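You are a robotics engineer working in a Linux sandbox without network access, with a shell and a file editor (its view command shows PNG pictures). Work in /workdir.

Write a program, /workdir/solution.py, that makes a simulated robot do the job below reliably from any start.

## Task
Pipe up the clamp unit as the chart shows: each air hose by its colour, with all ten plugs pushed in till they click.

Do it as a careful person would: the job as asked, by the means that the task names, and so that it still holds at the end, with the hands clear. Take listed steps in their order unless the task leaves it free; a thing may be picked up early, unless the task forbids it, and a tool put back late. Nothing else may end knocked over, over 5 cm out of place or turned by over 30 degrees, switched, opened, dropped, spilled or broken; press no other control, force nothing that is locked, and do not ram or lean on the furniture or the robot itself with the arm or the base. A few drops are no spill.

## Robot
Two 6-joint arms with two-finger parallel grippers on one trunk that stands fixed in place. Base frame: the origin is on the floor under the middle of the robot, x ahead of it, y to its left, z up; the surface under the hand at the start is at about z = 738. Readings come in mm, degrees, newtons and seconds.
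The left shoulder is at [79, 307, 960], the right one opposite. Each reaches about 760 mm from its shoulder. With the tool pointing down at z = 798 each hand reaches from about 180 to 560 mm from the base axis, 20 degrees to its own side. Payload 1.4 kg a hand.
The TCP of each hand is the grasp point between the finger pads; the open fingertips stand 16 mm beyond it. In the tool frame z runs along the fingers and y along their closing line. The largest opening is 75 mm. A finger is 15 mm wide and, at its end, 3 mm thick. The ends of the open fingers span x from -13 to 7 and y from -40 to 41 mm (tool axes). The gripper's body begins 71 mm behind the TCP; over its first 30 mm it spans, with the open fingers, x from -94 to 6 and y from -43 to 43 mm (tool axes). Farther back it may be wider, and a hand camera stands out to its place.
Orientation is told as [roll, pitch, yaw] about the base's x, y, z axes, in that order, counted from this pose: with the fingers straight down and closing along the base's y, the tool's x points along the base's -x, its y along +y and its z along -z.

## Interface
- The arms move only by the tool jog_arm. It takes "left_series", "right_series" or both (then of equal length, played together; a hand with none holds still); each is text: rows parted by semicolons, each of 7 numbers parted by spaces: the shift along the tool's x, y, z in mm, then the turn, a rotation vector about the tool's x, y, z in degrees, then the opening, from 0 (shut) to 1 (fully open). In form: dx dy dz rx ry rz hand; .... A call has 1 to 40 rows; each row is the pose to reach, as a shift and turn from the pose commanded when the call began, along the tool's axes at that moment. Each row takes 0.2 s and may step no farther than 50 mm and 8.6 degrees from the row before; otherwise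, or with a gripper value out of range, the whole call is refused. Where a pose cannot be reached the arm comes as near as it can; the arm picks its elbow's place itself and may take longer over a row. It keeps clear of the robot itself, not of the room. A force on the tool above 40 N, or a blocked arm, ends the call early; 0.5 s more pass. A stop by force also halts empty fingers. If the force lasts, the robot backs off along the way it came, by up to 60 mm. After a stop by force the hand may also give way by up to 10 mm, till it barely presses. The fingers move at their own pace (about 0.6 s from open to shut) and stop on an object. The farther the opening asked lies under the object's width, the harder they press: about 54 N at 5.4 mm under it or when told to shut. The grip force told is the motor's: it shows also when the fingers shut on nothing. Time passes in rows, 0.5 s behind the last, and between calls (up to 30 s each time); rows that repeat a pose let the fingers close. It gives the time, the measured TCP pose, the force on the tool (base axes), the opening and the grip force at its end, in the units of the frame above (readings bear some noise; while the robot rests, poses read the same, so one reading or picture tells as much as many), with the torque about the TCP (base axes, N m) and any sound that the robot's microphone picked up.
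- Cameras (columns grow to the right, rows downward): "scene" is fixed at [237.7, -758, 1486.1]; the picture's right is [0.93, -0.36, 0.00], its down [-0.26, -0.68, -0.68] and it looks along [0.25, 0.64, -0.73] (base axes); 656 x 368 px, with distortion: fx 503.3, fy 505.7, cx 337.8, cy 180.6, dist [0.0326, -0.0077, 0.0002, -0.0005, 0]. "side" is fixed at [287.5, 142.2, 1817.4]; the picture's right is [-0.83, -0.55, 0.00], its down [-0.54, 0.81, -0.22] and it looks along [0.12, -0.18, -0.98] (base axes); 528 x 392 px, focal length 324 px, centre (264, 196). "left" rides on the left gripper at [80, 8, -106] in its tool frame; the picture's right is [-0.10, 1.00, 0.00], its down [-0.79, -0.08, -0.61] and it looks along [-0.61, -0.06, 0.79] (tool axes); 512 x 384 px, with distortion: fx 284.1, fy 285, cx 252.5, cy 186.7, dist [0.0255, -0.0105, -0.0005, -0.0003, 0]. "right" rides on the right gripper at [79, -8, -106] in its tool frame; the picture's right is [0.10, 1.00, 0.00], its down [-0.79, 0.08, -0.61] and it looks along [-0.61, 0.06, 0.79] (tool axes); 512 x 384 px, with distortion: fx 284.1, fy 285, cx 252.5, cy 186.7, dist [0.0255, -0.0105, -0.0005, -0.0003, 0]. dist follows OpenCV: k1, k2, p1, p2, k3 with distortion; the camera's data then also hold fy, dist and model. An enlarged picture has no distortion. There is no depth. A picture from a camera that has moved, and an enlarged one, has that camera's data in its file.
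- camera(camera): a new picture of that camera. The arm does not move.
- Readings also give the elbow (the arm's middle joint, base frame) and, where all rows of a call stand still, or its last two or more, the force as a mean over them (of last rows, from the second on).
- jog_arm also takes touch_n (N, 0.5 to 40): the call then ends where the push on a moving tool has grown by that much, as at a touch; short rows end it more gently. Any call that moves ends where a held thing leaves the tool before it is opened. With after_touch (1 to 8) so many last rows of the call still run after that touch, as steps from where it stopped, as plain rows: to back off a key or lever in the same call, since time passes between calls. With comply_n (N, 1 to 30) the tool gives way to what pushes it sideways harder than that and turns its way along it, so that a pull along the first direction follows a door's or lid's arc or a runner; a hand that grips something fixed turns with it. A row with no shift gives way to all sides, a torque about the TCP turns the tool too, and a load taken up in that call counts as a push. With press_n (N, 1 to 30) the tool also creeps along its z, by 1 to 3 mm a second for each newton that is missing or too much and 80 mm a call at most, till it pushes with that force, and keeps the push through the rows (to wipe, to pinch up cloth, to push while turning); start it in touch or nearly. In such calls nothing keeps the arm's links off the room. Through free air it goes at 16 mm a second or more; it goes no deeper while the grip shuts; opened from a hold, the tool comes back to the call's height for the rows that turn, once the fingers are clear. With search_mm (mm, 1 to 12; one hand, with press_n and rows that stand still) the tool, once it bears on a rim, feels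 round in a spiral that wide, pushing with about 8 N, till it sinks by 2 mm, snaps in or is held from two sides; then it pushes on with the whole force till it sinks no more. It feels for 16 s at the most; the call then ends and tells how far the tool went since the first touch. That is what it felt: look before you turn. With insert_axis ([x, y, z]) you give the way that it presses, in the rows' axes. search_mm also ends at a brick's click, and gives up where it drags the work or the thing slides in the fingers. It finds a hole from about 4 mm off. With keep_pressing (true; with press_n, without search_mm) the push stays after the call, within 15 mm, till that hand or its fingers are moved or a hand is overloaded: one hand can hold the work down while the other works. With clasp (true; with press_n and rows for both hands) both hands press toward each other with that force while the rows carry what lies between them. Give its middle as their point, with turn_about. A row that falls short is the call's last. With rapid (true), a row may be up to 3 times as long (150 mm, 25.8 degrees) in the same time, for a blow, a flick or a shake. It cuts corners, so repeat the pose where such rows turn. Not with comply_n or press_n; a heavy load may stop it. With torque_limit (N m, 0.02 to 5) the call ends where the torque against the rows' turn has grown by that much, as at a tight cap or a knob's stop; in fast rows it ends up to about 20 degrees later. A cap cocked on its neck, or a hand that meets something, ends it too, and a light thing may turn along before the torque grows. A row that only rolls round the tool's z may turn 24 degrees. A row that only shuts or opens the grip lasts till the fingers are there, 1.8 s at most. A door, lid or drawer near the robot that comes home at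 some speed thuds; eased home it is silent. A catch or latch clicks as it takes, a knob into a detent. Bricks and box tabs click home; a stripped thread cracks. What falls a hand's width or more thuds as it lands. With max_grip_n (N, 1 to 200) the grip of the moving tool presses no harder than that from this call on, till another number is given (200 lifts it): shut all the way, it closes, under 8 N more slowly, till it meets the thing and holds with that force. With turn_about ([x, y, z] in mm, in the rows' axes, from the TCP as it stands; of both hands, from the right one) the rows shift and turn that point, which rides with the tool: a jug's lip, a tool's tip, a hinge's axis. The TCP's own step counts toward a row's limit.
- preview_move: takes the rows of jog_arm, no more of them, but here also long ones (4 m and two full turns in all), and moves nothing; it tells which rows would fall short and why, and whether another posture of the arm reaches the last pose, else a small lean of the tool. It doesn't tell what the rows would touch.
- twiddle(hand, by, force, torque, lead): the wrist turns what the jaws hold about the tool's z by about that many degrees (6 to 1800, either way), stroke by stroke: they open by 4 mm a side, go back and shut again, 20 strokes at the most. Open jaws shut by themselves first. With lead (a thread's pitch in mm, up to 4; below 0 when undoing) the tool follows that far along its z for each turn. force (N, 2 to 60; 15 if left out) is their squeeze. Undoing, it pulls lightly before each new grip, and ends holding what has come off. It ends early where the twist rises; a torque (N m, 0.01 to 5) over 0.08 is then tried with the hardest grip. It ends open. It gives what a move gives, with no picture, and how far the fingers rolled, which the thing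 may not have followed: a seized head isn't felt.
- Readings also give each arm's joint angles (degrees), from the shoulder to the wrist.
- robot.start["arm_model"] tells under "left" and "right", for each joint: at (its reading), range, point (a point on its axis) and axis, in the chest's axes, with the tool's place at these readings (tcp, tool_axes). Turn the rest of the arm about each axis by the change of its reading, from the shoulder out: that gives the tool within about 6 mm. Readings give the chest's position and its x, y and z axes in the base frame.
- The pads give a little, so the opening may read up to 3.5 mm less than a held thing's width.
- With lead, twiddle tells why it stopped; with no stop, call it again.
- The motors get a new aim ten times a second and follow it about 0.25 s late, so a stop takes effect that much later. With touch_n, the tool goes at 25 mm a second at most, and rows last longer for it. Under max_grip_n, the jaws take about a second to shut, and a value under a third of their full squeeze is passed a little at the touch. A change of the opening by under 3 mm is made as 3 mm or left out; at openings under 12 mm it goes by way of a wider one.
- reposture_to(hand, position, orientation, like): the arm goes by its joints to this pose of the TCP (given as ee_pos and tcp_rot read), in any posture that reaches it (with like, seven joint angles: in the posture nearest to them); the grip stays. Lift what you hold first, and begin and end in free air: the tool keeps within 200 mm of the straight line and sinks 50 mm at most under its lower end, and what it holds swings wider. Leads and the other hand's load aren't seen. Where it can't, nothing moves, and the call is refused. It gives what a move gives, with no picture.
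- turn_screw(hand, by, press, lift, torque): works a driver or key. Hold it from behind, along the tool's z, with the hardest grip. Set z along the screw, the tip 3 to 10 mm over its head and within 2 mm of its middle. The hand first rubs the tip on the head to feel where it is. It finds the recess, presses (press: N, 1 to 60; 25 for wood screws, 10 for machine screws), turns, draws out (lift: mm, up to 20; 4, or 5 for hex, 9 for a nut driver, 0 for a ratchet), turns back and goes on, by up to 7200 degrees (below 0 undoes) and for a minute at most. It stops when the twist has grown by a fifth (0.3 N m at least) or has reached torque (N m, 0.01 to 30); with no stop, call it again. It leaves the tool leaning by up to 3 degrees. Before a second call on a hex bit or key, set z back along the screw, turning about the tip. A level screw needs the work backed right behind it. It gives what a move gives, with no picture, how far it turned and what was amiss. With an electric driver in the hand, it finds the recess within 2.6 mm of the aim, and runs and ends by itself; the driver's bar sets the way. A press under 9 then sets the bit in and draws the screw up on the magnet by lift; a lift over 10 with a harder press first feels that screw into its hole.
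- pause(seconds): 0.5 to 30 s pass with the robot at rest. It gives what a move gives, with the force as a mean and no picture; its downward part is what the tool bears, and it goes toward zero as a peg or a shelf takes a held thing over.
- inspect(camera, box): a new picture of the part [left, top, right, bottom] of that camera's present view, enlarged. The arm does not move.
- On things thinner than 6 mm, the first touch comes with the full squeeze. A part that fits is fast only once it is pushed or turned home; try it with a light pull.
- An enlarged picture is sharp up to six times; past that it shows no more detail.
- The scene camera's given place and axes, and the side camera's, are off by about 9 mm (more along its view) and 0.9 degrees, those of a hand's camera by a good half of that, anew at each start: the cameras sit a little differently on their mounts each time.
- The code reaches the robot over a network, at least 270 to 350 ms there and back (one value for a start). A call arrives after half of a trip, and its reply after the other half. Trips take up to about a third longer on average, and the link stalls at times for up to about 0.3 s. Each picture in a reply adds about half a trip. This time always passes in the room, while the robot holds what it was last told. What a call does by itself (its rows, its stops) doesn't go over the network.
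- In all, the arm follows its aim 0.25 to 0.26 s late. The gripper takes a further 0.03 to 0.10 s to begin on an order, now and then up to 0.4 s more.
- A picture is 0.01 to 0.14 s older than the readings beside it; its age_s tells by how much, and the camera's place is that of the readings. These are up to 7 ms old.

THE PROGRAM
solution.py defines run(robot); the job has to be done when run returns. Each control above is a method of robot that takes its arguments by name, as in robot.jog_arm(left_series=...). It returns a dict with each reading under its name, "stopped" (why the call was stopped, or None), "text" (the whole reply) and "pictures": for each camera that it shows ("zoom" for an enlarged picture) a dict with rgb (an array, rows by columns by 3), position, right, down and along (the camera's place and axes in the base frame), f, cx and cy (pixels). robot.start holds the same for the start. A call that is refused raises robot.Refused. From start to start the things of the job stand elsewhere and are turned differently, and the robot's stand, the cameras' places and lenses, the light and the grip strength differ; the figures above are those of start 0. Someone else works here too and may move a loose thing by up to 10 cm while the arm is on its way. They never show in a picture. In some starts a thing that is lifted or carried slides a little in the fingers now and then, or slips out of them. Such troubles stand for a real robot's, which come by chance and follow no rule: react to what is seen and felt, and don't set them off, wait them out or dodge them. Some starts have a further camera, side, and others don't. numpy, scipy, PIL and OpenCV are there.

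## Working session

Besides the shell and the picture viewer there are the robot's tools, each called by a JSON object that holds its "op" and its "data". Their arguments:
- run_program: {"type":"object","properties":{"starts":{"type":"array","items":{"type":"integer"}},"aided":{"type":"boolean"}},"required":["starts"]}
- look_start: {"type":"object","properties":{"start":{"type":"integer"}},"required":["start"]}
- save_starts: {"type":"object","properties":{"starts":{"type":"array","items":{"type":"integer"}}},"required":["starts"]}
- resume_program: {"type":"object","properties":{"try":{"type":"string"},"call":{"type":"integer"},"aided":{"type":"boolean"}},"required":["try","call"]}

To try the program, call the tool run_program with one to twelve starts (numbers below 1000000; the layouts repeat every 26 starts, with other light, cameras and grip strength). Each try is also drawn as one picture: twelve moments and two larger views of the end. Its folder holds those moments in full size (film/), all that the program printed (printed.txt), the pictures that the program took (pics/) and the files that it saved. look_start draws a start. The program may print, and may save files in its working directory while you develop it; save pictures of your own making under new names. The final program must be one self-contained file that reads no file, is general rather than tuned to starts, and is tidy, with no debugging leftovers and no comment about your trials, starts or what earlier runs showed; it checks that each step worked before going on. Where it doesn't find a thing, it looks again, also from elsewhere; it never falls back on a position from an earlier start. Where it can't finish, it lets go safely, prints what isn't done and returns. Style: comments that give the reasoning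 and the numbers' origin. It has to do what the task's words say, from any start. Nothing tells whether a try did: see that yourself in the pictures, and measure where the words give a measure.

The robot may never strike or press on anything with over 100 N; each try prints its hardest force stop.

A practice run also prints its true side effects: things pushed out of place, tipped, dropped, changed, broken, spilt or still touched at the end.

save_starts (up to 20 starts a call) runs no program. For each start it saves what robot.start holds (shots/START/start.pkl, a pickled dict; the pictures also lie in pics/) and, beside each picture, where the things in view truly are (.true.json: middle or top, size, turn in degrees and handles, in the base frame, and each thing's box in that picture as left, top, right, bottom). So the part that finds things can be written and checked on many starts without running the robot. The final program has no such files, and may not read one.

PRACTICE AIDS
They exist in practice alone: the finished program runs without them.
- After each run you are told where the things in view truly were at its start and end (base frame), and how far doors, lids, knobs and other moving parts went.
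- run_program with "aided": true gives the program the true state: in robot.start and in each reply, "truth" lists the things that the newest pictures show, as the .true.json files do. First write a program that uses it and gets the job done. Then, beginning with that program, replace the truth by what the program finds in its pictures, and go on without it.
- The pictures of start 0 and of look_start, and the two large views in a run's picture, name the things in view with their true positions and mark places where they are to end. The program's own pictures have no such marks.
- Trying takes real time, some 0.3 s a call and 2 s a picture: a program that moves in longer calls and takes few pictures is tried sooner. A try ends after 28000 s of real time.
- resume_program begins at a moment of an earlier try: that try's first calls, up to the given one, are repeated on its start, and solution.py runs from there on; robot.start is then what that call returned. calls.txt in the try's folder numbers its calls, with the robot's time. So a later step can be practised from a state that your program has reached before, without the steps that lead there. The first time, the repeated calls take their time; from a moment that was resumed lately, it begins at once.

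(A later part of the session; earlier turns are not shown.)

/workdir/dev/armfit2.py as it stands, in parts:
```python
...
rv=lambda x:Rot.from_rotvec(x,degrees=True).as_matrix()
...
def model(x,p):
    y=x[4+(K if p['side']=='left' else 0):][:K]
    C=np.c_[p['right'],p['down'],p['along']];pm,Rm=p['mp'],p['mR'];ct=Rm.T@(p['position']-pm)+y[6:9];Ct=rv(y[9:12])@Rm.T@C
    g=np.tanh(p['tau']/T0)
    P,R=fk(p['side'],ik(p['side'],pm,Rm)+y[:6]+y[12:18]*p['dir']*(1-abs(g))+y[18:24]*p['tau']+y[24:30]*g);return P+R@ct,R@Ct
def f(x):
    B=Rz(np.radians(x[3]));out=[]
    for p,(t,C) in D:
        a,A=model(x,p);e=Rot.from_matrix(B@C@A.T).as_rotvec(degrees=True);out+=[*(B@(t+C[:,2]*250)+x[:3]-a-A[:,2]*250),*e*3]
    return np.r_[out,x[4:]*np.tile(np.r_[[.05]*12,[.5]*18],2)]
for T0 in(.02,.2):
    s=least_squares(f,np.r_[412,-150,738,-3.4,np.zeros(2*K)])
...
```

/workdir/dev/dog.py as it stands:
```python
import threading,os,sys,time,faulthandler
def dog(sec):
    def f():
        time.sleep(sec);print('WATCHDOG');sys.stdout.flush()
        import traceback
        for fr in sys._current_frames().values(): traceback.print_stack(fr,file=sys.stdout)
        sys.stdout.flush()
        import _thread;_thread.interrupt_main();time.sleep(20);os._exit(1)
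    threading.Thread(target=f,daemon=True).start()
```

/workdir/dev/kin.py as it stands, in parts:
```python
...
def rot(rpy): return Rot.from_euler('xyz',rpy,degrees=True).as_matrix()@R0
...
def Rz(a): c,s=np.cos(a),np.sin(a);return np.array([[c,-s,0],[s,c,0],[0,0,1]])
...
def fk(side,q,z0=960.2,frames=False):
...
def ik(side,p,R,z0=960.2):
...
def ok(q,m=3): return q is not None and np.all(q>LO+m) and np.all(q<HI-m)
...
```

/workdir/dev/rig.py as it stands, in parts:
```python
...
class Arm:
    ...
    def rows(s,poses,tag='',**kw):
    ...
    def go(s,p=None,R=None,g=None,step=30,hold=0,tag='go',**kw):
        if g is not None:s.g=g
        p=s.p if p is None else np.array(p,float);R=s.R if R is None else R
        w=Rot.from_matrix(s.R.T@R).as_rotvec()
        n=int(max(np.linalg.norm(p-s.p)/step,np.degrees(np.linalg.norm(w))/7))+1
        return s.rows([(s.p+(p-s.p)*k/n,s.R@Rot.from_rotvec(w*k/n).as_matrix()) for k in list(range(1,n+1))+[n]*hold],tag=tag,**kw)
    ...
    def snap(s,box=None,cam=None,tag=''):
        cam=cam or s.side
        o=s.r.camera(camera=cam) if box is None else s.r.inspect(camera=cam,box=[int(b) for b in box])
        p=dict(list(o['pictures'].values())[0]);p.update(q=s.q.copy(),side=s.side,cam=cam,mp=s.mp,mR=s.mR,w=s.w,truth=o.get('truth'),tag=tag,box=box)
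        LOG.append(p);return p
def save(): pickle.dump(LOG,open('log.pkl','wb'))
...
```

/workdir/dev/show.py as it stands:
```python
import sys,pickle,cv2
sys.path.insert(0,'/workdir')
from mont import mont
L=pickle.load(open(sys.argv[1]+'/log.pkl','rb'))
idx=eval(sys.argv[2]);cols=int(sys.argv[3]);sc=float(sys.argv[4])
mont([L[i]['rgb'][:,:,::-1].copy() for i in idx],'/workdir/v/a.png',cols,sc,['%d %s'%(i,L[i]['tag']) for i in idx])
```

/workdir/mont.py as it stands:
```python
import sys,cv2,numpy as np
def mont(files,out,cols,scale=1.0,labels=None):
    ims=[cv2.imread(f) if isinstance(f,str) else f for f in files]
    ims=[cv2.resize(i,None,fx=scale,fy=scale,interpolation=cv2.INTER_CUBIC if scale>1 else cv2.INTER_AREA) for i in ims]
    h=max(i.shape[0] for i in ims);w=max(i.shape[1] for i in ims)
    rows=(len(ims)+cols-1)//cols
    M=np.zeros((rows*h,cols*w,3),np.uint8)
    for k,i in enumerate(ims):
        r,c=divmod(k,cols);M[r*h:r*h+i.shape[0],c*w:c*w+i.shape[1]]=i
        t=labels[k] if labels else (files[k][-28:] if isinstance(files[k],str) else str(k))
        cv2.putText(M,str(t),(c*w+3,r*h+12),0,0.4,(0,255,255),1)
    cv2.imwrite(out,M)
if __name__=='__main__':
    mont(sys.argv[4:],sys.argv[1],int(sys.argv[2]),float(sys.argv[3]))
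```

View /workdir/v/a.png

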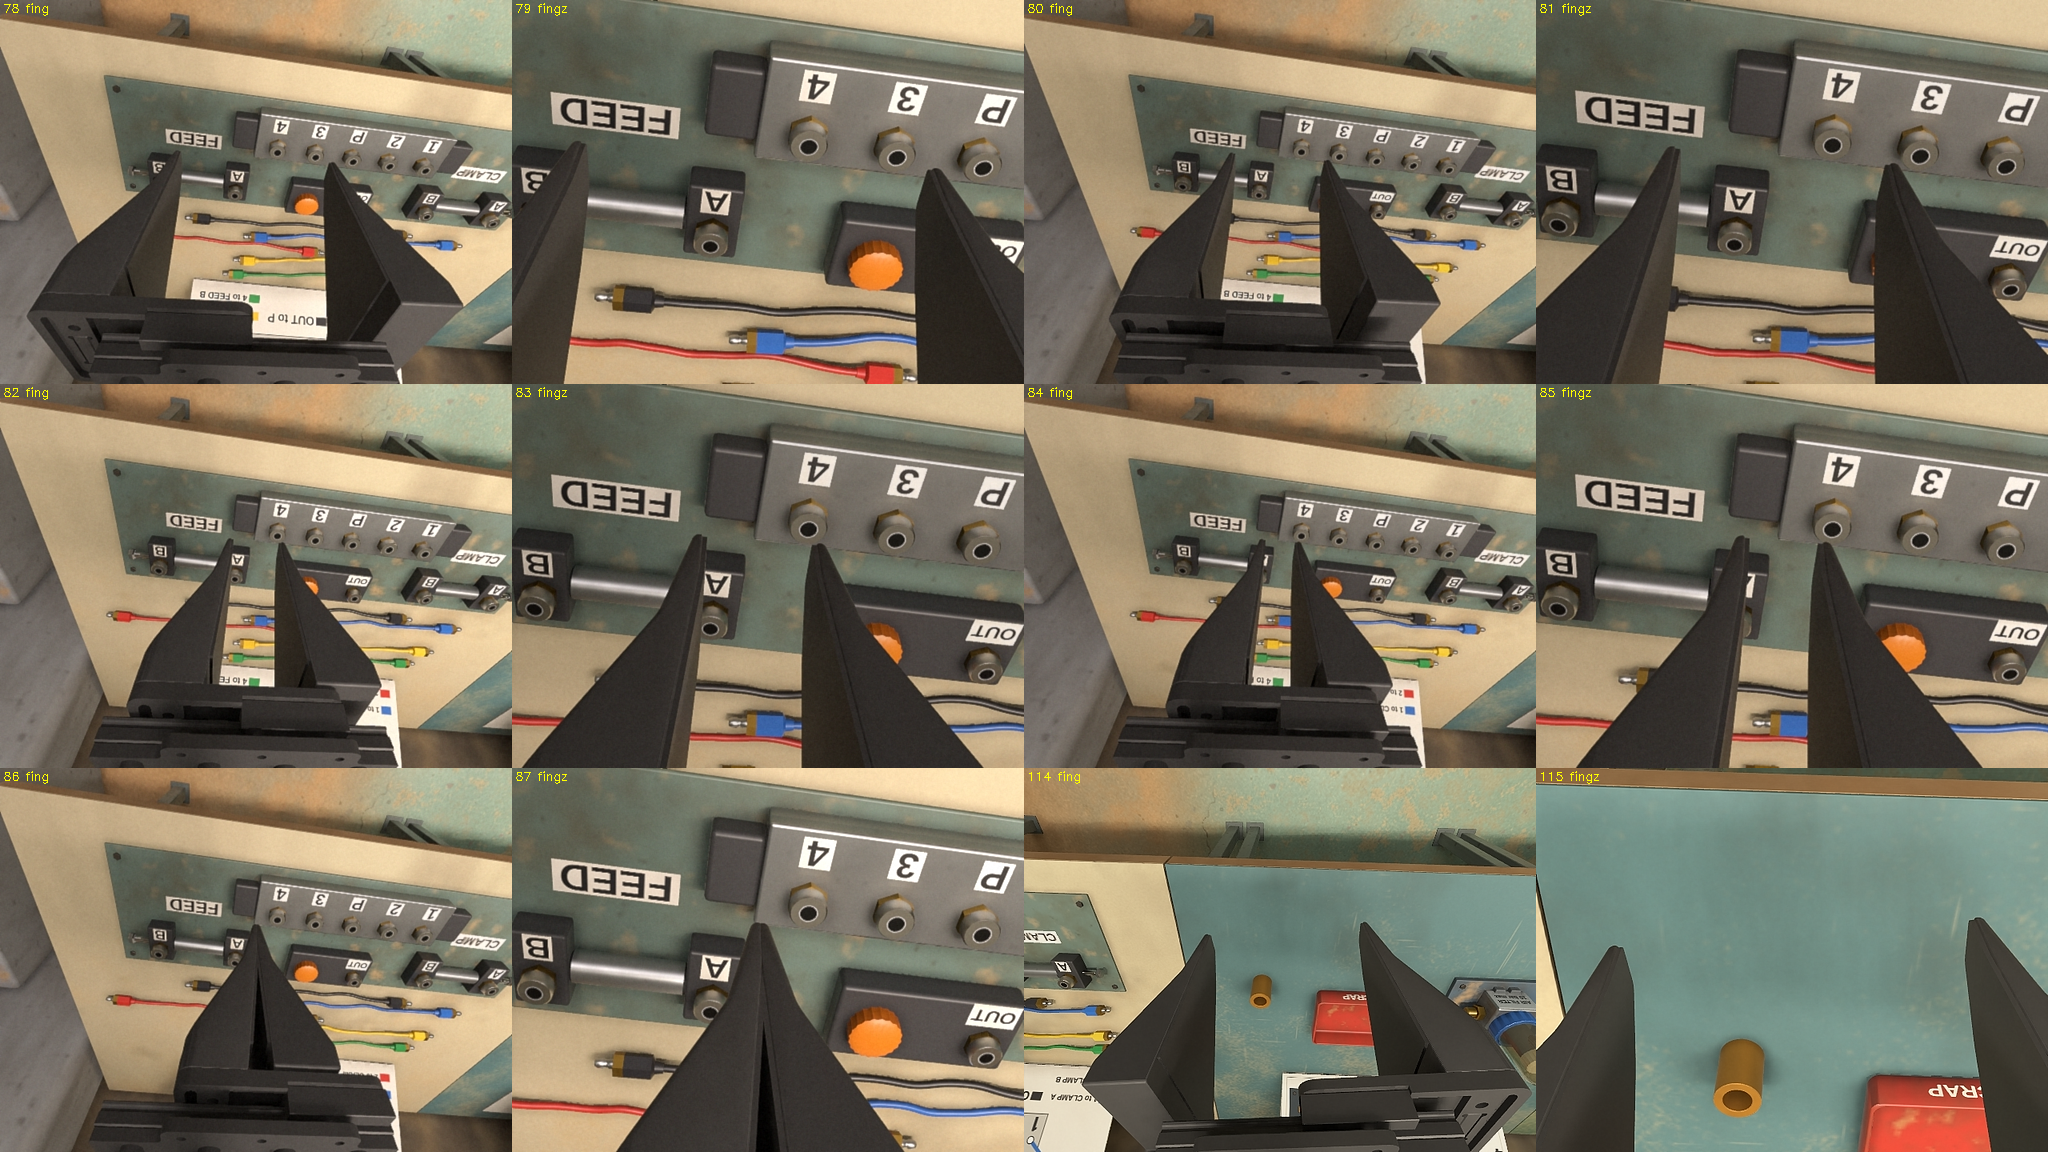

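```bash
cd /workdir; cat >> dev/rig.py <<'E'

def jac(side,q,pt=None):
    p,R,F=fk(side,q,frames=True);p=p if pt is None else p+R@pt
    return np.array([np.r_[np.cross(a,p-o)/1000,a] for o,a in F]).T
class PArm(Arm):
    def __init__(s,robot,side,off):
        Arm.__init__(s,robot,side);s.off=np.array(off);s.qc=ik(side,s.p,s.R)
        s.up=np.array([.4,1,.7,.9,.9,.9]);s.dn=-np.array([.4,1.1,1.3,.9,.9,.9])
    def take(s,o):
        Arm.take(s,o);s.q=(s.q+ik(s.side,s.mp,s.mR))/2;s.tq=np.array(o[s.side+'_ft_torque'])
    def pose(s):return fk(s.side,s.q+s.off)
    def send(s,Q,tag='',**kw):
        P=[];last=s.qc
        for q in Q:
            a,b=fk(s.side,last),fk(s.side,q)
            n=int(max(np.linalg.norm(a[0]-b[0])/40,Rot.from_matrix(a[1].T@b[1]).magnitude()/.125))+1
            P+=[fk(s.side,last+(q-last)*k/n) for k in range(1,n+1)];last=q
        o=s.rows(P,tag=tag,**kw);s.qc=ik(s.side,s.p,s.R);return o
    def follow(s,Q,tag='fol',gain=.8):
        C=[];last=s.q;ff=np.zeros(6)
        for q in Q:
            v=q-last;last=q;ff=np.where(v>.03,s.up,np.where(v<-.03,s.dn,ff/gain))*gain;C.append(q+ff)
        return s.send(C+C[-1:],tag)
    def settle(s,qt,n=4,tol=.1):
        for it in range(n):
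            e=qt-s.q;ep=fk(s.side,qt)[0]-fk(s.side,s.q)[0]
            print('   settle',np.round(e,2).tolist(),ep)
            if np.linalg.norm(ep)<.7 and abs(e).max()<.6:break
            cur=s.qc-s.q
            ff=np.where(e>0,np.maximum(cur,s.up*.85),np.minimum(cur,s.dn*.85))
            c=np.where(abs(e)>tol,qt+ff,s.q+cur*.6);q0=s.q
            s.send([c,c],'   s')
            d=s.q-q0;cur=s.qc-s.q
            s.up=np.where(d>.15,cur,s.up);s.dn=np.where(d<-.15,cur,s.dn)
    def to(s,p,R,line=False,step=10,settle=0,g=None):
        if g is not None:s.g=g
        qt=ik(s.side,p,R)-s.off;assert ok(qt,0),qt
        if line:
            p0,R1=s.pose();w=Rot.from_matrix(R1.T@R).as_rotvec();n=int(max(np.linalg.norm(p-p0)/step,np.linalg.norm(w)/.1))+1
            s.follow([ik(s.side,p0+(p-p0)*k/n,R1@Rot.from_rotvec(w*k/n).as_matrix())-s.off for k in range(1,n+1)])
        else:s.follow([s.q+(qt-s.q)*.02,qt])
        if settle:s.settle(qt,settle)
E
cat > solution.py <<'E'
import sys;sys.path.insert(0,'/workdir/dev')
from rig import *
from dog import dog
def tr(p,c='black'):
    print('TRUTH',[(t['centre'],t['tilt'],t['yaw']) for t in p['truth'] if t['name']==c+' hose plug'])
def run(robot):
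    dog(600)
    a=PArm(robot,'right',[1.72,-.09,.62,-3.62,.78,-.64])
    B=Rz(np.radians(-1.37));b=np.array([416.9,-143.7,737.3])
    th=np.radians(58);G=np.array([-1,0,8.]);up=np.array([0,0,1.])
    d=np.array([-7,-332,0.]);d/=np.linalg.norm(d);c=np.array([557,-349,746.])-6*d
    R=rot([0,32,90-1.2])
    a.to(c-R@G+60*up,R,g=.45)
    a.to(c-R@G+20*up,R,line=True,settle=4);a.snap([170,100,340,230])
    a.to(c-R@G+1*up,R,line=True,step=5,settle=4);a.snap([170,100,340,230]);a.snap([370,200,480,280],'scene')
    a.g=0;a.send([a.q]*3,'shut');tr(a.snap([170,100,340,230]));a.snap([370,200,480,280],'scene')
    a.to(c-R@G+100*up,R,line=True,step=15);tr(a.snap([170,100,340,230]));tr(a.snap([250,80,550,300],'scene'))
    print('pose',a.pose()[0]+a.pose()[1]@G)
    port=b+B@[75,-135,35.5]
    R=rot([0,-58,3])
    a.to(port-R@G+100*up,R);tr(a.snap([170,100,340,230]));a.snap([0,0,512,384]);tr(a.snap([200,80,550,340],'scene'))
    a.to(port-R@G+55*up,R,line=True,settle=4);tr(a.snap([170,40,340,170]));a.snap([0,0,512,384]);tr(a.snap([200,80,550,340],'scene'))
    a.to(port-R@G+32*up,R,line=True,step=5,settle=4);tr(a.snap([170,60,340,190]));a.snap([0,0,512,384]);tr(a.snap([310,180,420,260],'scene'));a.snap(None,'scene')
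    print('pose',a.pose()[0]+a.pose()[1]@G,port)
    save()
E
```

```text
(no output)
```

{"op": "run_program", "data": {"starts": [0], "aided": true}}

```text
start 0: the program ran to its end; ended at 50 s after 41 calls; force stops 0; side effects: ah black hose b is still touched; picture: runs/006_start0/film.png
truly, at the start (base frame, mm): black air hose middle [561.0, -183.0, 742.0]; black hose plug middle [564.0, -17.0, 746.0], turned -11.0 degrees; black hose plug middle [557.0, -349.0, 746.0], turned -14.0 degrees; blue air hose middle [587.0, -89.0, 742.0]; blue hose plug middle [581.0, 77.0, 746.0], turned -7.0 degrees; blue hose plug middle [592.0, -255.0, 746.0], turned -8.0 degrees; red air hose middle [614.0, -315.0, 742.0]; red hose plug middle [622.0, -149.0, 746.0], turned -13.0 degrees; red hose plug middle [604.0, -481.0, 746.0], turned -14.0 degrees; yellow air hose middle [654.0, -103.0, 742.0]; yellow hose plug middle [649.0, 63.0, 746.0], turned -4.0 degrees; yellow hose plug middle [658.0, -269.0, 746.0], turned -7.0 degrees; green air hose middle [697.0, -121.0, 742.0]; green hose plug middle [689.0, 45.0, 746.0], turned -7.0 degrees; green hose plug middle [705.0, -287.0, 746.0], turned -11.0 degrees; bronze element middle [523.0, 357.0, 759.0], turned -93.0 degrees
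truly, at the end (base frame, mm): black air hose middle [535.0, -233.0, 869.0]; black hose plug middle [575.0, -165.0, 758.0], turned -81.0 degrees; black hose plug middle [482.0, -292.0, 815.0], turned -179.0 degrees; blue air hose middle [587.0, -89.0, 742.0]; blue hose plug middle [581.0, 77.0, 746.0], turned 2.0 degrees; blue hose plug middle [591.0, -255.0, 746.0], turned 1.0 degrees; red air hose middle [614.0, -315.0, 742.0]; red hose plug middle [622.0, -149.0, 746.0], turned -13.0 degrees; red hose plug middle [604.0, -481.0, 746.0], turned -14.0 degrees; yellow air hose middle [654.0, -103.0, 742.0]; yellow hose plug middle [649.0, 63.0, 746.0], turned -4.0 degrees; yellow hose plug middle [658.0, -269.0, 746.0], turned -7.0 degrees; green air hose middle [697.0, -121.0, 742.0]; green hose plug middle [689.0, 45.0, 746.0], turned -7.0 degrees; green hose plug middle [705.0, -287.0, 746.0], turned -11.0 degrees; bronze element middle [523.0, 357.0, 759.0], turned -93.0 degrees
[547.0, -347.0, 835.0], 90, 161.0)]
pose [ 559.4 -342.9  838.9]
fol 30.2 cmd [ 478.3 -289.6  877.2] err [ -3.9  -0.4 -10.3] dq [ 0.6  1.2 -0.8  2.4  1.3 -1.3] F [ 5.   1.2 -1.1] w 17.1 54.4 
TRUTH [([575.0, -165.0, 758.0], 13, -81.0), ([482.0, -288.0, 883.0], 3, -178.0)]
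TRUTH [([575.0, -165.0, 758.0], 13, -81.0), ([482.0, -288.0, 883.0], 3, -178.0)]
fol 33.9 cmd [ 471.7 -293.3  808. ] err [ 1.2 -0.3  5.6] dq [-0.  -1.2 -0.8  2.3 -0.1 -1. ] F [1.2 0.5 2.9] w 17.1 53.4 
   settle [0.32, -1.19, 1.53, -3.0, 0.1, 1.17] [1.8 3.  8.9]
   s 35.2 cmd [ 478.7 -287.3  832.4] err [-4.7 -3.4 -8.5] dq [-0.4  0.7 -0.2  1.6 -0.1 -1. ] F [ 3.9 -0.6 -3.1] w 17.1 53.8 
   settle [0.0, 0.27, -0.54, 0.67, 0.03, 0.04] [ 1.  -0.  -0.9]
   s 36.4 cmd [ 472.  -288.8  807.8] err [-2.8 -2.8  3.3] dq [-0.4 -1.1  1.1 -0.5 -0.1 -0.6] F [-3.  -0.3  1.2] w 17.1 53.1 
   settle [0.12, -1.49, -0.46, 0.34, 0.04, 0.04] [ 5.8  0.8 11.6]
   s 37.7 cmd [ 481.8 -287.8  831.3] err [ -8.5  -3.1 -11.8] dq [-0.3  1.   1.  -0.1  0.1 -0.4] F [-1.4 -1.2 -3.7] w 17.1 54.1 
   settle [-0.05, -0.36, 0.06, -0.4, -0.08, 0.03] [ 1.7 -0.1  3.4]
   s 39.0 cmd [ 485.5 -288.9  837.4] err [-11.5  -1.8 -17. ] dq [-0.2  1.2  0.5  1.7 -0.  -0.2] F [ 0.  -0.3 -4. ] w 17.1 54.0 
TRUTH [([575.0, -165.0, 758.0], 13, -81.0), ([480.0, -292.0, 837.0], 3, -179.0)]
TRUTH [([575.0, -165.0, 758.0], 13, -81.0), ([480.0, -292.0, 837.0], 3, -179.0)]
fol 42.7 cmd [ 475.1 -290.8  796.5] err [ 0.8 -0.5  4.5] dq [-0.  -1.1 -0.5  2.   0.  -0.1] F [-0.7 -0.8  3.7] w 17.1 53.9 
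   settle [0.04, 0.27, 0.33, -0.71, -0.05, 0.06] [-0.9  0.4 -1.4]
   s 44.0 cmd [ 474.2 -291.   795.2] err [2.2 0.  5.9] dq [ 0.  -1.4 -0.9  2.6  0.1 -0. ] F [ 0.1 -0.8  3.8] w 17.1 53.8 
   settle [0.01, 0.23, 0.36, -0.55, -0.07, 0.04] [-1.5  0.3 -1.8]
   s 45.2 cmd [ 472.7 -291.1  793.5] err [2.3 0.1 5.3] dq [ 0.  -1.1 -0.7  2.   0.  -0. ] F [ 1.4 -0.6  2.7] w 17.1 53.6 
   settle [0.01, -0.25, -0.16, 0.56, -0.07, 0.04] [0.1 0.3 0.9]
   s 46.5 cmd [ 482.9 -291.   809.3] err [ -6.9  -0.3 -10.5] dq [-0.   1.1  0.6  0.  -0.  -0. ] F [-1.6 -1.1 -3.3] w 17.1 53.8 
   settle [0.04, -0.26, 0.28, -0.13, -0.05, 0.06] [-0.8  0.4  0.8]
   s 47.8 cmd [ 478.8 -291.1  809.1] err [ -3.1  -0.4 -10.3] dq [-0.   1.3 -0.9  1.8 -0.  -0. ] F [ 3.4 -0.2 -3.2] w 17.1 53.7 
TRUTH [([575.0, -165.0, 758.0], 13, -81.0), ([482.0, -292.0, 815.0], 2, -179.0)]
TRUTH [([575.0, -165.0, 758.0], 13, -81.0), ([482.0, -292.0, 815.0], 2, -179.0)]
pose [ 489.5 -281.   804.4] [ 488.7 -280.5  772.8]
```

```bash
cd /workdir; D=$(ls -d runs/* | tail -1); head -c 5000 $D/printed.txt; python3 dev/show.py $D "range(len(L))" 4 0.75
```

```text
fol 3.7 cmd [ 546.3 -353.1  815.1] err [-4.4 -2.3 -0.3] dq [-0.6 -0.8  1.   0.  -1.3  1. ] F [-10.3  -1.8   1.1] w 33.3 0.1 
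fol 5.6 cmd [ 543.9 -353.4  768.3] err [ 4.8 -1.4 11.6] dq [-0.5 -0.8 -1.8  1.4 -1.2  0.5] F [2.2 0.7 2.6] w 33.3 0.0 
   settle [0.22, 0.01, 1.28, -0.69, 0.44, 0.19] [-3.1  0.5 -4.2]
   s 6.9 cmd [ 540.8 -352.8  766.9] err [ 0.1 -2.1  1.3] dq [-0.5 -0.5  0.1  0.2 -1.1 -0.9] F [ 1.4 -0.3  0.1] w 33.3 0.1 
   settle [-0.06, 0.02, -1.96, 1.23, -0.11, 0.1] [4.6 0.4 7.3]
   s 8.2 cmd [ 546.  -349.5  776.3] err [-0.  -5.  -0.8] dq [-0.4 -0.4  1.4 -1.2  0.8 -0.8] F [-5.6 -2.   0.4] w 33.3 0.1 
   settle [0.02, 0.16, -0.28, 0.47, -0.04, -0.09] [-0.7  0.1 -0. ]
   s 9.4 cmd [ 544.2 -351.7  773.7] err [ 1.1 -3.3  3.7] dq [-0.2 -1.   1.3 -1.   0.5 -0.5] F [-9.1 -2.4  0.9] w 33.3 0.0 
   settle [0.04, 0.16, 0.1, -0.28, -0.06, -0.08] [ 0.   0.4 -2. ]
   s 10.7 cmd [ 546.2 -352.7  770. ] err [ 3.4 -1.6  9.8] dq [-0.1 -1.1 -0.2  0.3  0.3 -0.3] F [3.6 1.5 1. ] w 33.3 0.1 
fol 13.3 cmd [ 543.5 -354.5  750.4] err [ 5.3 -0.1 15. ] dq [-0.1 -1.9  0.2  0.2  0.1  0. ] F [-0.6 -0.2  2. ] w 33.3 0.0 
   settle [0.08, 1.13, -0.11, -0.02, -0.15, -0.02] [-3.3  0.6 -8.9]
   s 14.6 cmd [ 539.  -353.7  740.4] err [ 9.3 -2.2 20.7] dq [-0.1 -2.8  0.9 -0.9  1.1 -0. ] F [-2.9 -0.8  4.1] w 33.6 0.4 
   settle [0.14, 0.92, -0.73, 0.95, -0.31, 0.01] [-3.   1.4 -4.8]
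   s 15.9 cmd [ 536.  -349.9  735.9] err [12.7 -4.7 23.7] dq [-0.4 -3.5  1.5 -1.9  1.5 -0. ] F [-6.3 -1.2  5.2] w 33.6 0.9 
   settle [0.0, 0.63, -0.58, 1.04, -0.41, 0.01] [-3.2  0.5 -3.1]
   s 17.2 cmd [ 532.4 -350.9  733.1] err [15.4 -3.4 23.3] dq [-0.2 -3.   0.7 -2.   1.8  0.2] F [-6.3 -2.1  6.5] w 33.6 0.2 
   settle [-0.06, -0.43, 0.79, 0.07, -0.34, -0.2] [-2.5 -0.2  0. ]
   s 18.5 cmd [ 547.8 -348.6  763.5] err [-2.5 -4.8 -5.9] dq [-0.2  1.1 -0.1 -0.2  1.6  0.9] F [-2.9 -1.4 -0.9] w 33.3 0.1 
shut 21.1 cmd [ 545.4 -353.5  758. ] err [-0.7 -0.3 -0.4] dq [-0.   0.1 -0.2  0.3 -0.   0.1] F [-2.4 -0.5  0. ] w 17.1 54.0 
TRUTH [([564.0, -16.0, 746.0], 90, -1.0), ([544.0, -347.0, 746.0], 90, 156.0)]
fol 24.7 cmd [ 548.  -352.1  863.4] err [ -0.8  -2.1 -14.9] dq [-0.1  2.5 -1.1 -0.   0.6  0.8] F [ 2.4  0.3 -2.5] w 17.1 53.8 
TRUTH [([565.0, -29.0, 747.0], 76, -91.0), ([547.0, -347.0, 835.0], 90, 162.0)]
TRUTH [([565.0, -29.0, 747.0], 76, -91.0), ([547.0, -347.0, 835.0], 90, 161.0)]
pose [ 559.4 -342.9  838.9]
fol 30.2 cmd [ 478.3 -289.6  877.2] err [ -3.9  -0.4 -10.3] dq [ 0.6  1.2 -0.8  2.4  1.3 -1.3] F [ 5.   1.2 -1.1] w 17.1 54.4 
TRUTH [([575.0, -165.0, 758.0], 13, -81.0), ([482.0, -288.0, 883.0], 3, -178.0)]
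TRUTH [([575.0, -165.0, 758.0], 13, -81.0), ([482.0, -288.0, 883.0], 3, -178.0)]
fol 33.9 cmd [ 471.7 -293.3  808. ] err [ 1.2 -0.3  5.6] dq [-0.  -1.2 -0.8  2.3 -0.1 -1. ] F [1.2 0.5 2.9] w 17.1 53.4 
   settle [0.32, -1.19, 1.53, -3.0, 0.1, 1.17] [1.8 3.  8.9]
   s 35.2 cmd [ 478.7 -287.3  832.4] err [-4.7 -3.4 -8.5] dq [-0.4  0.7 -0.2  1.6 -0.1 -1. ] F [ 3.9 -0.6 -3.1] w 17.1 53.8 
   settle [0.0, 0.27, -0.54, 0.67, 0.03, 0.04] [ 1.  -0.  -0.9]
   s 36.4 cmd [ 472.  -288.8  807.8] err [-2.8 -2.8  3.3] dq [-0.4 -1.1  1.1 -0.5 -0.1 -0.6] F [-3.  -0.3  1.2] w 17.1 53.1 
   settle [0.12, -1.49, -0.46, 0.34, 0.04, 0.04] [ 5.8  0.8 11.6]
   s 37.7 cmd [ 481.8 -287.8  831.3] err [ -8.5  -3.1 -11.8] dq [-0.3  1.   1.  -0.1  0.1 -0.4] F [-1.4 -1.2 -3.7] w 17.1 54.1 
   settle [-0.05, -0.36, 0.06, -0.4, -0.08, 0.03] [ 1.7 -0.1  3.4]
   s 39.0 cmd [ 485.5 -288.9  837.4] err [-11.5  -1.8 -17. ] dq [-0.2  1.2  0.5  1.7 -0.  -0.2] F [ 0.  -0.3 -4. ] w 17.1 54.0 
TRUTH [([575.0, -165.0, 758.0], 13, -81.0), ([480.0, -292.0, 837.0], 3, -179.0)]
TRUTH [([575.0, -165.0, 758.0], 13, -81.0), ([480.0, -292.0, 837.0], 3, -179.0)]
fol 42.7 cmd [ 475.1 -290.8  796.5] err [ 0.8 -0.5  4.5] dq [-0.  -1.1 -0.5  2.   0.  -0.1] F [-0.7 -0.8  3.7] w 17.1 53.9 
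   settle [0.04, 0.27, 0.33, -0.71, -0.05, 0.06] [-0.9  0.4 -1.4]
   s 44.0 cmd [ 474.2 -291.   795.2] err [2.2 0.  5.9] dq [ 0.  -1.4 -0.9  2.6  0.1 -0. ] F [ 0.1 -0.8  3.8] w 17.1 53.8 
   settle [0.01, 0.23, 0.36, -0.55, -0.07, 0.04] [-1.5  0.3 -1.8]
   s 45.2 cmd [ 472.7 -291.1  793.5] err [2.3 0.1 5.3] dq [ 0.  -1.1 -0.7  2.   0.  -0. ] F [ 1.4 -0.6  2.7] w 17.1 53.6 
   settle [0.01, -0.25, -0.16, 0.56, -0.07, 0.04] [0.1 0.3 0.9]
   s 46.5 cmd [ 482.9 -291.   809.3] err [ -6.9  -0.3 -10.5] dq [-0.   1.1  0.6  0.  -0.  -0. ] F [-1.6 -1.1 -3.3] w 17.1 53.8 
   settle [0.04, -0.26, 0.28, -0.13, -0.05, 0.06] [-0.8  0.4  0.8]
   s 47.8 cmd [ 478.8 -291.1  809.1] err [ -3.1  -0.4 -10.3] dq [-0.   1.3 -0.9  1.8 -0.  -0. ] F [ 3.4 -0.2 -3.2] w 17.1 53.7 
TRUTH [([575.0, -165.0, 758.0], 13, -81.0), ([482.0, -292.0, 815.0], 2, -179.0)]
TRUTH [([575.0, -165.0, 758.0], 13, -81.0), ([482.0, -292.0, 815.0], 2, -179.0)]
pose [ 489.5 -281.   804.4] [ 488.7 -280.5  772.8]
```

View /workdir/v/a.png

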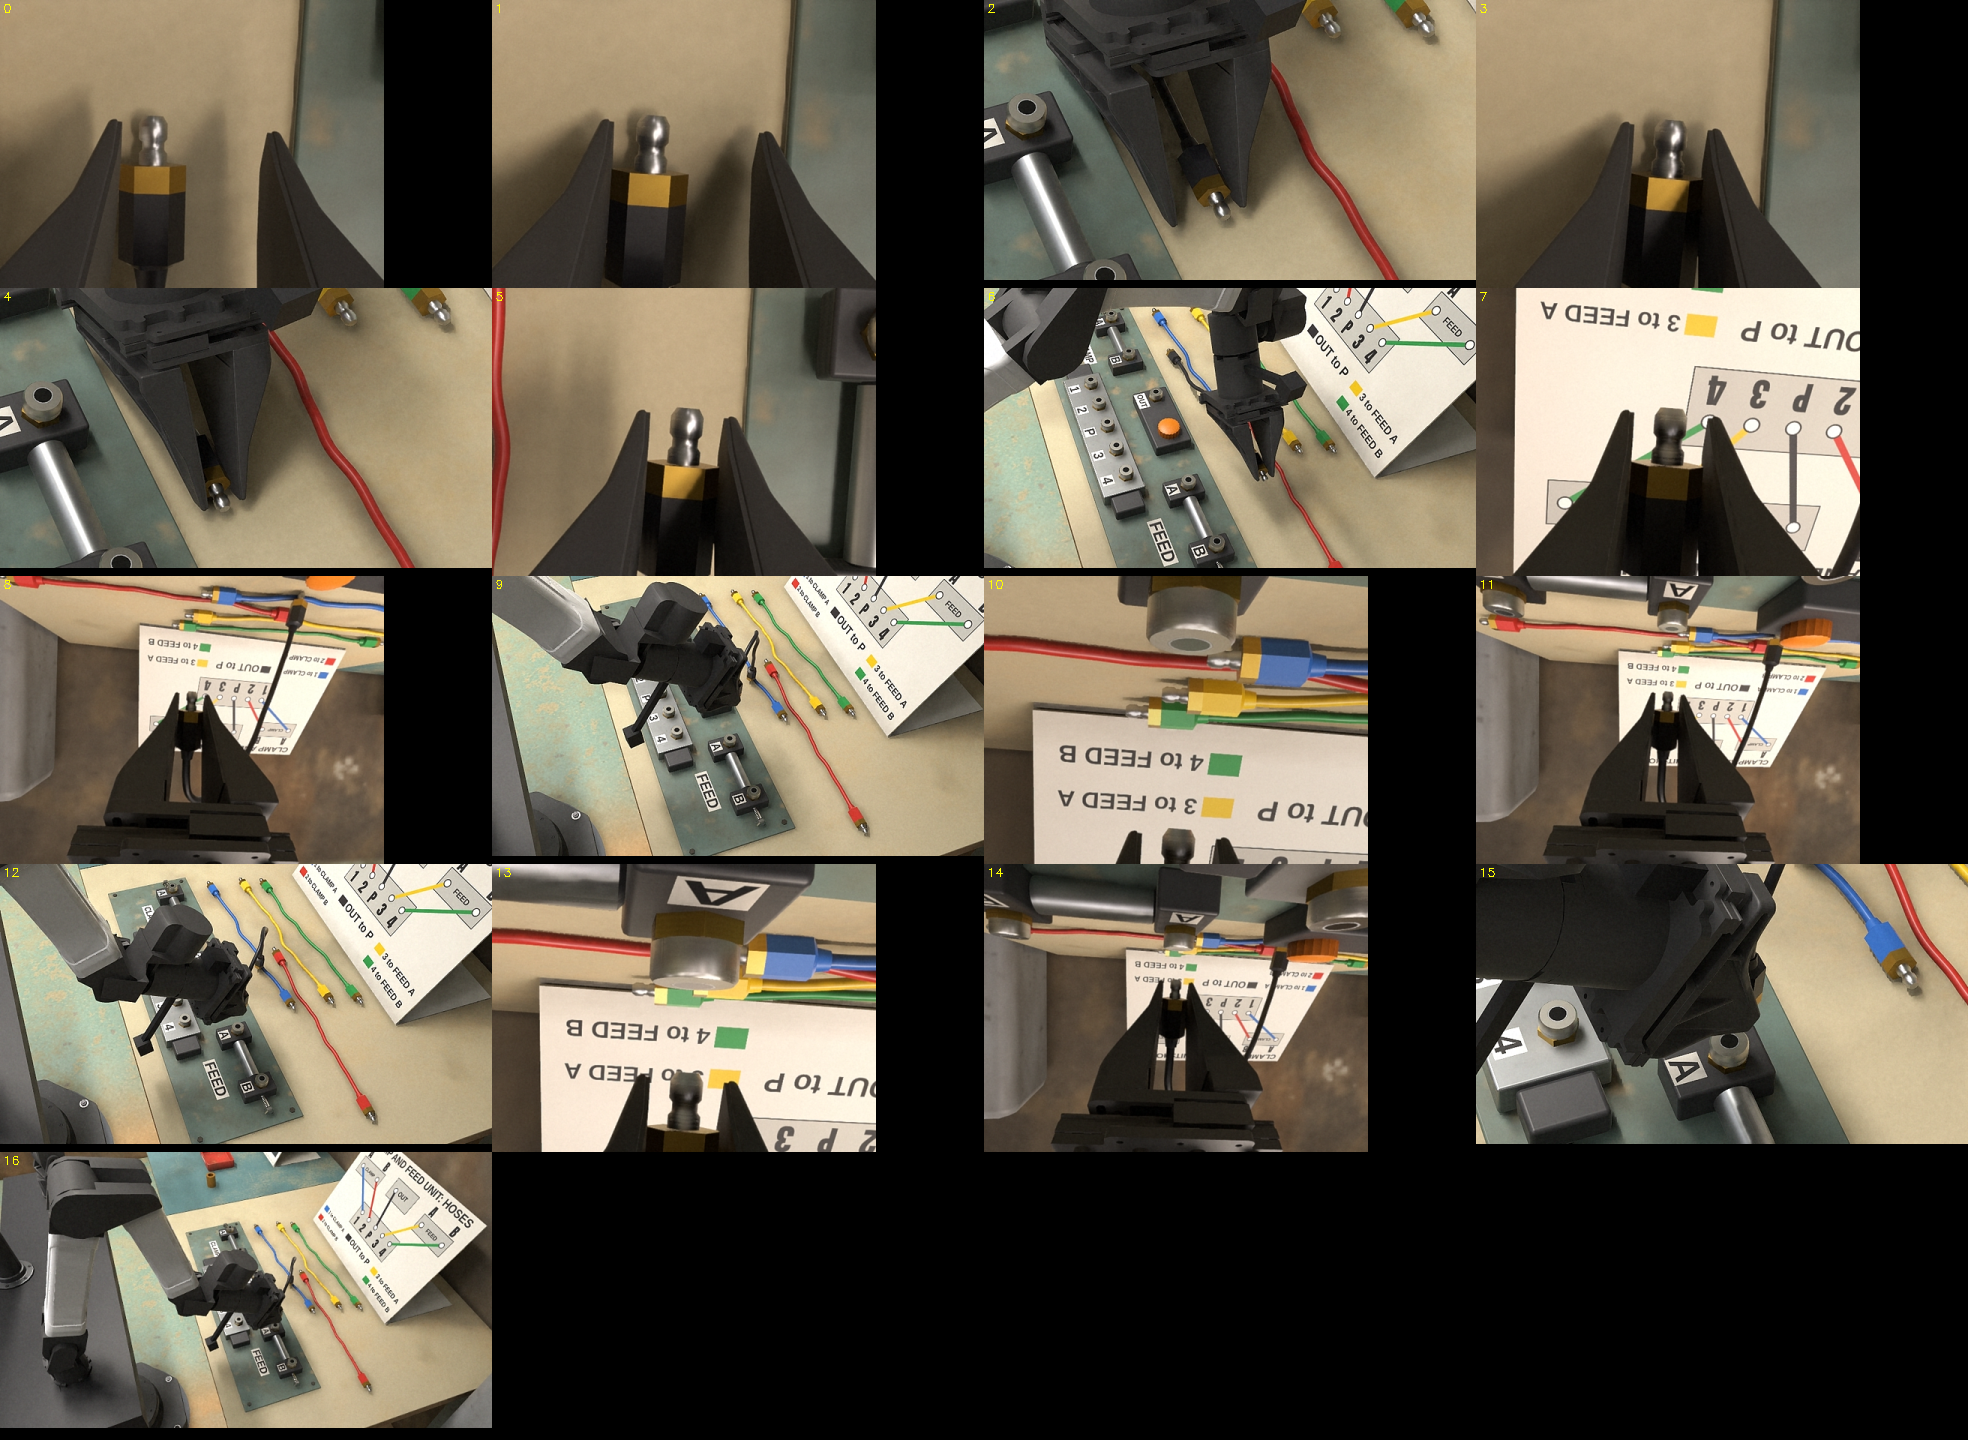

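```bash
cd /workdir; cat > solution.py <<'E'
import sys;sys.path.insert(0,'/workdir/dev')
from rig import *
from dog import dog
def tr(p,c='black'):
    print('TRUTH',[(t['centre'],t['tilt'],t['yaw']) for t in p['truth'] if t['name']==c+' hose plug'])
def run(robot):
    dog(600)
    a=PArm(robot,'right',[1.72,-.09,.62,-3.62,.78,-.64])
    a.qc=a.q-np.array([0,1.3,-.9,1.8,0,0]);a.p,a.R=fk('right',a.qc)
    G=np.array([-1,0,8.]);up=np.array([0,0,1.])
    def st():
        p,R=a.pose();print('  G',p+R@G,'tau',np.round(jac('right',a.q).T@np.r_[a.f,a.tq],2).tolist());tr(a.snap([170,80,340,210]))
    for k in range(3):
        a.go(a.p-4*up,step=1,hold=1);st()
    o=a.rows([(a.p,a.R)]*10,press_n=25,search_mm=5,insert_axis=list(a.pose()[1].T@-up));print(o['text']);st()
    a.snap([200,80,550,340],'scene')
    save()
E
cd dev; python3 - <<'E'
s=open('armfit2.py').read()
s=s.replace("K=30","K=36").replace("return P+R@ct,R@Ct","E=rv(y[33:36]);return E@(P+R@ct-[400,-150,738])+[400,-150,738]+y[30:33],E@R@Ct").replace("[.5]*18]","[.5]*18,[.02]*6]").replace("(.02,.2)","(.2,)")
open('armfit3.py','w').write(s)
E
timeout 300 python3 armfit3.py | tail -19
```

```text
[ 415.05 -145.34  736.24   -1.43]
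[[ 1.07  0.02 -0.12 -3.11  0.4  -1.53]
 [ 4.33  1.53 -1.53 -0.4  -0.34  2.58]
 [-0.16  0.    0.   -0.05 -0.26 -0.09]
 [-0.    0.03  0.05  0.2   0.35  0.06]
 [ 0.    0.   -0.    0.12  0.06  0.28]
 [-1.74  0.25 -0.91 -0.25 -0.49  0.52]
 [-1.89  0.82 -0.23  1.07 -0.69  3.32]
 [ 3.21 -1.86 -1.67  0.11 -0.19  0.9 ]
 [-0.11  0.   -0.   -0.1  -0.3  -0.16]
 [ 0.    0.01  0.09  0.08 -0.38 -0.07]
 [ 0.    0.01 -0.    0.14  0.45 -0.35]
 [ 1.74 -0.25  0.91 -0.19 -0.94 -0.57]]
[0.39 0.4  0.34 0.07 0.09 0.07]
[[ 0.    9.1   4.83 -0.07 -0.01 -0.  ]
 [ 0.    7.61  5.53  0.43 -0.16  0.02]
 [ 0.    7.76  4.88 -0.09 -0.38  0.03]
 [ 0.    7.02  4.59 -0.36 -0.43  0.04]
 [ 0.    6.5   5.   -0.08 -0.38  0.02]]
```

{"op": "resume_program", "data": {"try": "006_start0", "call": 41, "aided": true}}

```text
start 0: the program ran to its end; ended at 78 s after 9 calls; force stops 0; side effects: ah black hose b is still touched; picture: runs/007_start0/film.png
truly, at the start (base frame, mm): black air hose middle [561.0, -183.0, 742.0]; black hose plug middle [564.0, -17.0, 746.0], turned -11.0 degrees; black hose plug middle [557.0, -349.0, 746.0], turned -14.0 degrees; blue air hose middle [587.0, -89.0, 742.0]; blue hose plug middle [581.0, 77.0, 746.0], turned -7.0 degrees; blue hose plug middle [592.0, -255.0, 746.0], turned -8.0 degrees; red air hose middle [614.0, -315.0, 742.0]; red hose plug middle [622.0, -149.0, 746.0], turned -13.0 degrees; red hose plug middle [604.0, -481.0, 746.0], turned -14.0 degrees; yellow air hose middle [654.0, -103.0, 742.0]; yellow hose plug middle [649.0, 63.0, 746.0], turned -4.0 degrees; yellow hose plug middle [658.0, -269.0, 746.0], turned -7.0 degrees; green air hose middle [697.0, -121.0, 742.0]; green hose plug middle [689.0, 45.0, 746.0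], turned -7.0 degrees; green hose plug middle [705.0, -287.0, 746.0], turned -11.0 degrees; bronze element middle [523.0, 357.0, 759.0], turned -93.0 degrees
truly, at the end (base frame, mm): black air hose middle [535.0, -212.0, 843.0]; black hose plug middle [580.0, -102.0, 756.0], turned -53.0 degrees; black hose plug middle [499.0, -292.0, 786.0], turned -179.0 degrees; blue air hose middle [589.0, -89.0, 742.0]; blue hose plug middle [581.0, 77.0, 746.0], turned 2.0 degrees; blue hose plug middle [591.0, -255.0, 746.0], turned -1.0 degrees; red air hose middle [614.0, -315.0, 742.0]; red hose plug middle [622.0, -149.0, 746.0], turned -13.0 degrees; red hose plug middle [604.0, -481.0, 746.0], turned -14.0 degrees; yellow air hose middle [654.0, -103.0, 742.0]; yellow hose plug middle [649.0, 63.0, 746.0], turned -4.0 degrees; yellow hose plug middle [658.0, -269.0, 746.0], turned -7.0 degrees; green air hose middle [697.0, -121.0, 742.0]; green hose plug middle [689.0, 45.0, 746.0], turned -7.0 degrees; green hose plug middle [705.0, -287.0, 746.0], turned -11.0 degrees; bronze element middle [523.0, 357.0, 759.0], turned -93.0 degrees
go 52.1 cmd [ 478.1 -291.1  805. ] err [-0.  -0.2 -3.6] dq [-0.   0.3 -1.   2.  -0.  -0. ] F [ 4.1  0.8 -0.4] w 17.1 54.0 
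  G [ 491.8 -280.8  807.2] tau [0.29, -0.38, -1.41, -0.53, -0.12, 0.06]
TRUTH [([575.0, -165.0, 758.0], 13, -81.0), ([484.0, -292.0, 818.0], 2, -179.0)]
go 54.8 cmd [ 478.1 -291.1  801. ] err [ 2.9 -0.3  3.3] dq [-0.  -0.6 -1.   2.  -0.  -0. ] F [ 1.6 -1.   2.9] w 17.1 54.2 
  G [ 494.5 -280.7  810.1] tau [-0.42, -1.33, -1.38, -0.7, 0.19, -0.09]
TRUTH [([579.0, -104.0, 755.0], 37, -54.0), ([487.0, -292.0, 822.0], 1, -179.0)]
go 57.4 cmd [ 478.1 -291.1  797. ] err [ 3.1 -1.3  4.5] dq [-0.2 -0.9 -0.9  1.9 -0.  -0. ] F [1.3 0.4 3.4] w 17.1 54.3 
  G [ 494.9 -282.   807.6] tau [0.12, -1.49, -1.41, -0.74, -0.02, 0.03]
TRUTH [([579.0, -104.0, 756.0], 36, -54.0), ([488.0, -292.0, 819.0], 1, -179.0)]
 76.6 cmd [ 478.1 -291.1  797. ] err [ 15.    1.3 -32.4] dq [  0.1  12.6  -1.6 -15.4  -0.1  -0. ] F [-0.1  0.4  7.6] w 17.1 53.5 {'the right tool went since the first touch': [4.1, 0.2, -2.7]}
time_s: 76.6
left_ee_pos: [297.1, 402.5, 963.4]
left_tcp_rot: [0.3, 1.3, 0.9]
left_wrist_force: [0.0, 0.4, 0.0]
left_mean force: [0.06, -0.02, 0.04]
left_ft_torque: [0.01, -0.02, 0.05]
left_grip_width: 75.0
left_grip_force: 0.0
left_joint angles: [-19.8, 7.1, 0.0, 101.0, 73.0, 90.7, -18.9]
left_elbow: [110.0, 317.9, 1222.1]
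right_ee_pos: [493.1, -289.8, 764.6]
right_tcp_rot: [1.8, -61.5, 0.2]
right_wrist_force: [-0.1, 0.4, 7.6]
right_mean force: [-0.96, -0.39, 8.66]
right_ft_torque: [-0.05, 0.03, -0.05]
right_grip_width: 17.1
right_grip_force: 53.5
right_joint angles: [0.8, 39.4, 0.0, 141.7, -62.5, 88.7, 0.3]
right_elbow: [247.0, -297.0, 1164.1]
right joints allow a turn about the tool's z of: [120.0, -120.0]
the right tool went since the first touch: [4.1, 0.2, -2.7]
chest position: [-0.0, 0.2, 960.2]
chest axes: [[1.0, 0.0, 0.0001], [0.0, 1.0, -0.0001], [-0.0001, 0.0001, 1.0]]
  G [ 505.6 -279.   772.2] tau [0.12, -3.09, -1.8, -1.4, -0.01, 0.0]
TRUTH [([580.0, -102.0, 756.0], 36, -53.0), ([499.0, -292.0, 786.0], 6, -179.0)]
```

```bash
cd /workdir; D=$(ls -d runs/* | tail -1); python3 dev/show.py $D "range(len(L))" 3 0.75
```

```text
(no output)
```

View /workdir/v/a.png

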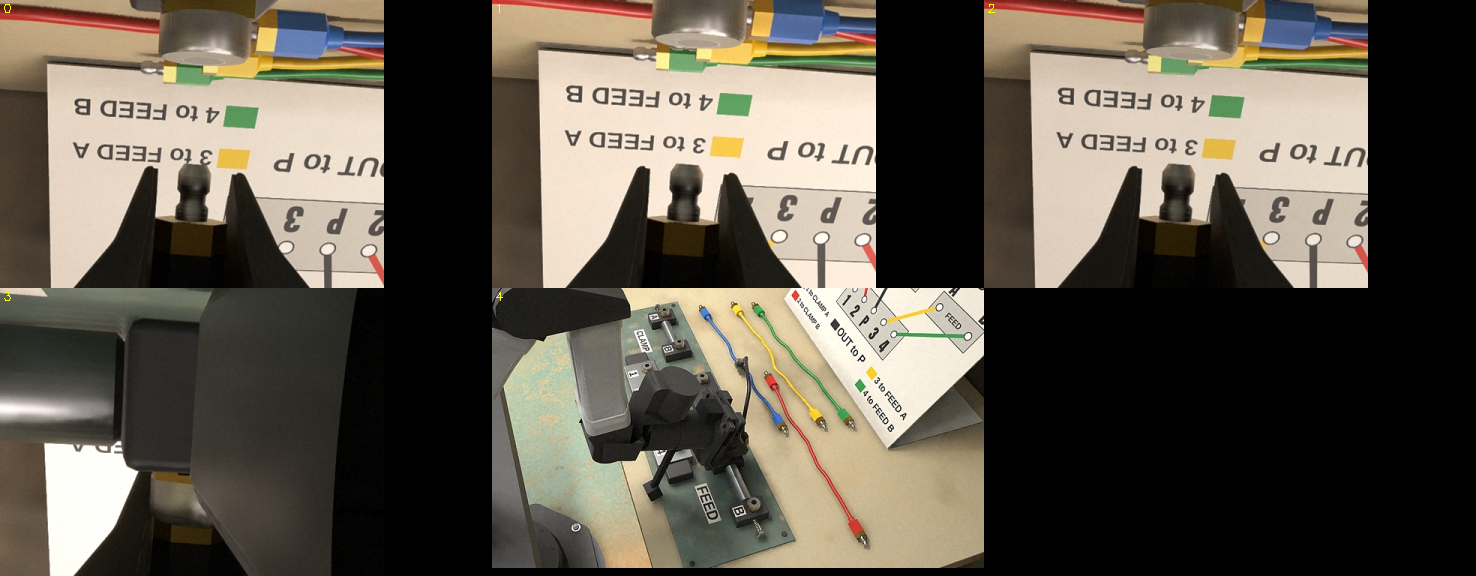

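```bash
cd /workdir; cat > solution.py <<'E'
import sys;sys.path.insert(0,'/workdir/dev')
from rig import *
from dog import dog
import io,contextlib
def run(robot):
    dog(900);T0=time.time()
    a=PArm(robot,'right',np.zeros(6));rng=np.random.default_rng(0)
    np.set_printoptions(precision=2)
    for p,R in (([450,-300,900],rot([0,-58,0])),([450,-250,860],rot([0,30,90]))):
        q0=ik('right',p,R)
        with contextlib.redirect_stdout(io.StringIO()):
            a.send([q0-3,q0-3]);a.send([q0-2,q0-1,q0,q0+1,q0+2,q0+2]);u=a.qc-a.q
            a.send([q0+1,q0,q0-1,q0-2,q0-3,q0-3]);d=a.qc-a.q
        print('half',(u-d)/2,'bias',-(u+d)/2)
        h=np.array([.5,1.3,1.1,1.1,.9,.9])*[1,1,-1,1,1,1]
        for per,A0,A1,N in ((1,1.6,.6,10),(1,2.4,.8,10),(1,2.,.8,6),(2,1.6,.6,8)):
            E=[];X=[]
            for k in range(6):
                qt=q0+rng.uniform(-1,1,6)*(1.5 if k%2 else .4)
                Q=[qt+h*A*(-1)**i for i,A in enumerate(np.linspace(A0,A1,N)) for _ in range(per)]
                with contextlib.redirect_stdout(io.StringIO()):
                    P=[fk('right',q) for q in Q+[qt]];o=a.rows(P,rapid=True);a.qc=qt
                if o['stopped']:print(o['stopped'])
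                E.append(a.q-qt);X.append(a.mp-a.p)
            print(per,A0,N,'m',np.mean(E,0),'sd',np.std(E,0),np.std(X,0))
    print(time.time()-T0,T0)
E
```

```text
(no output)
```

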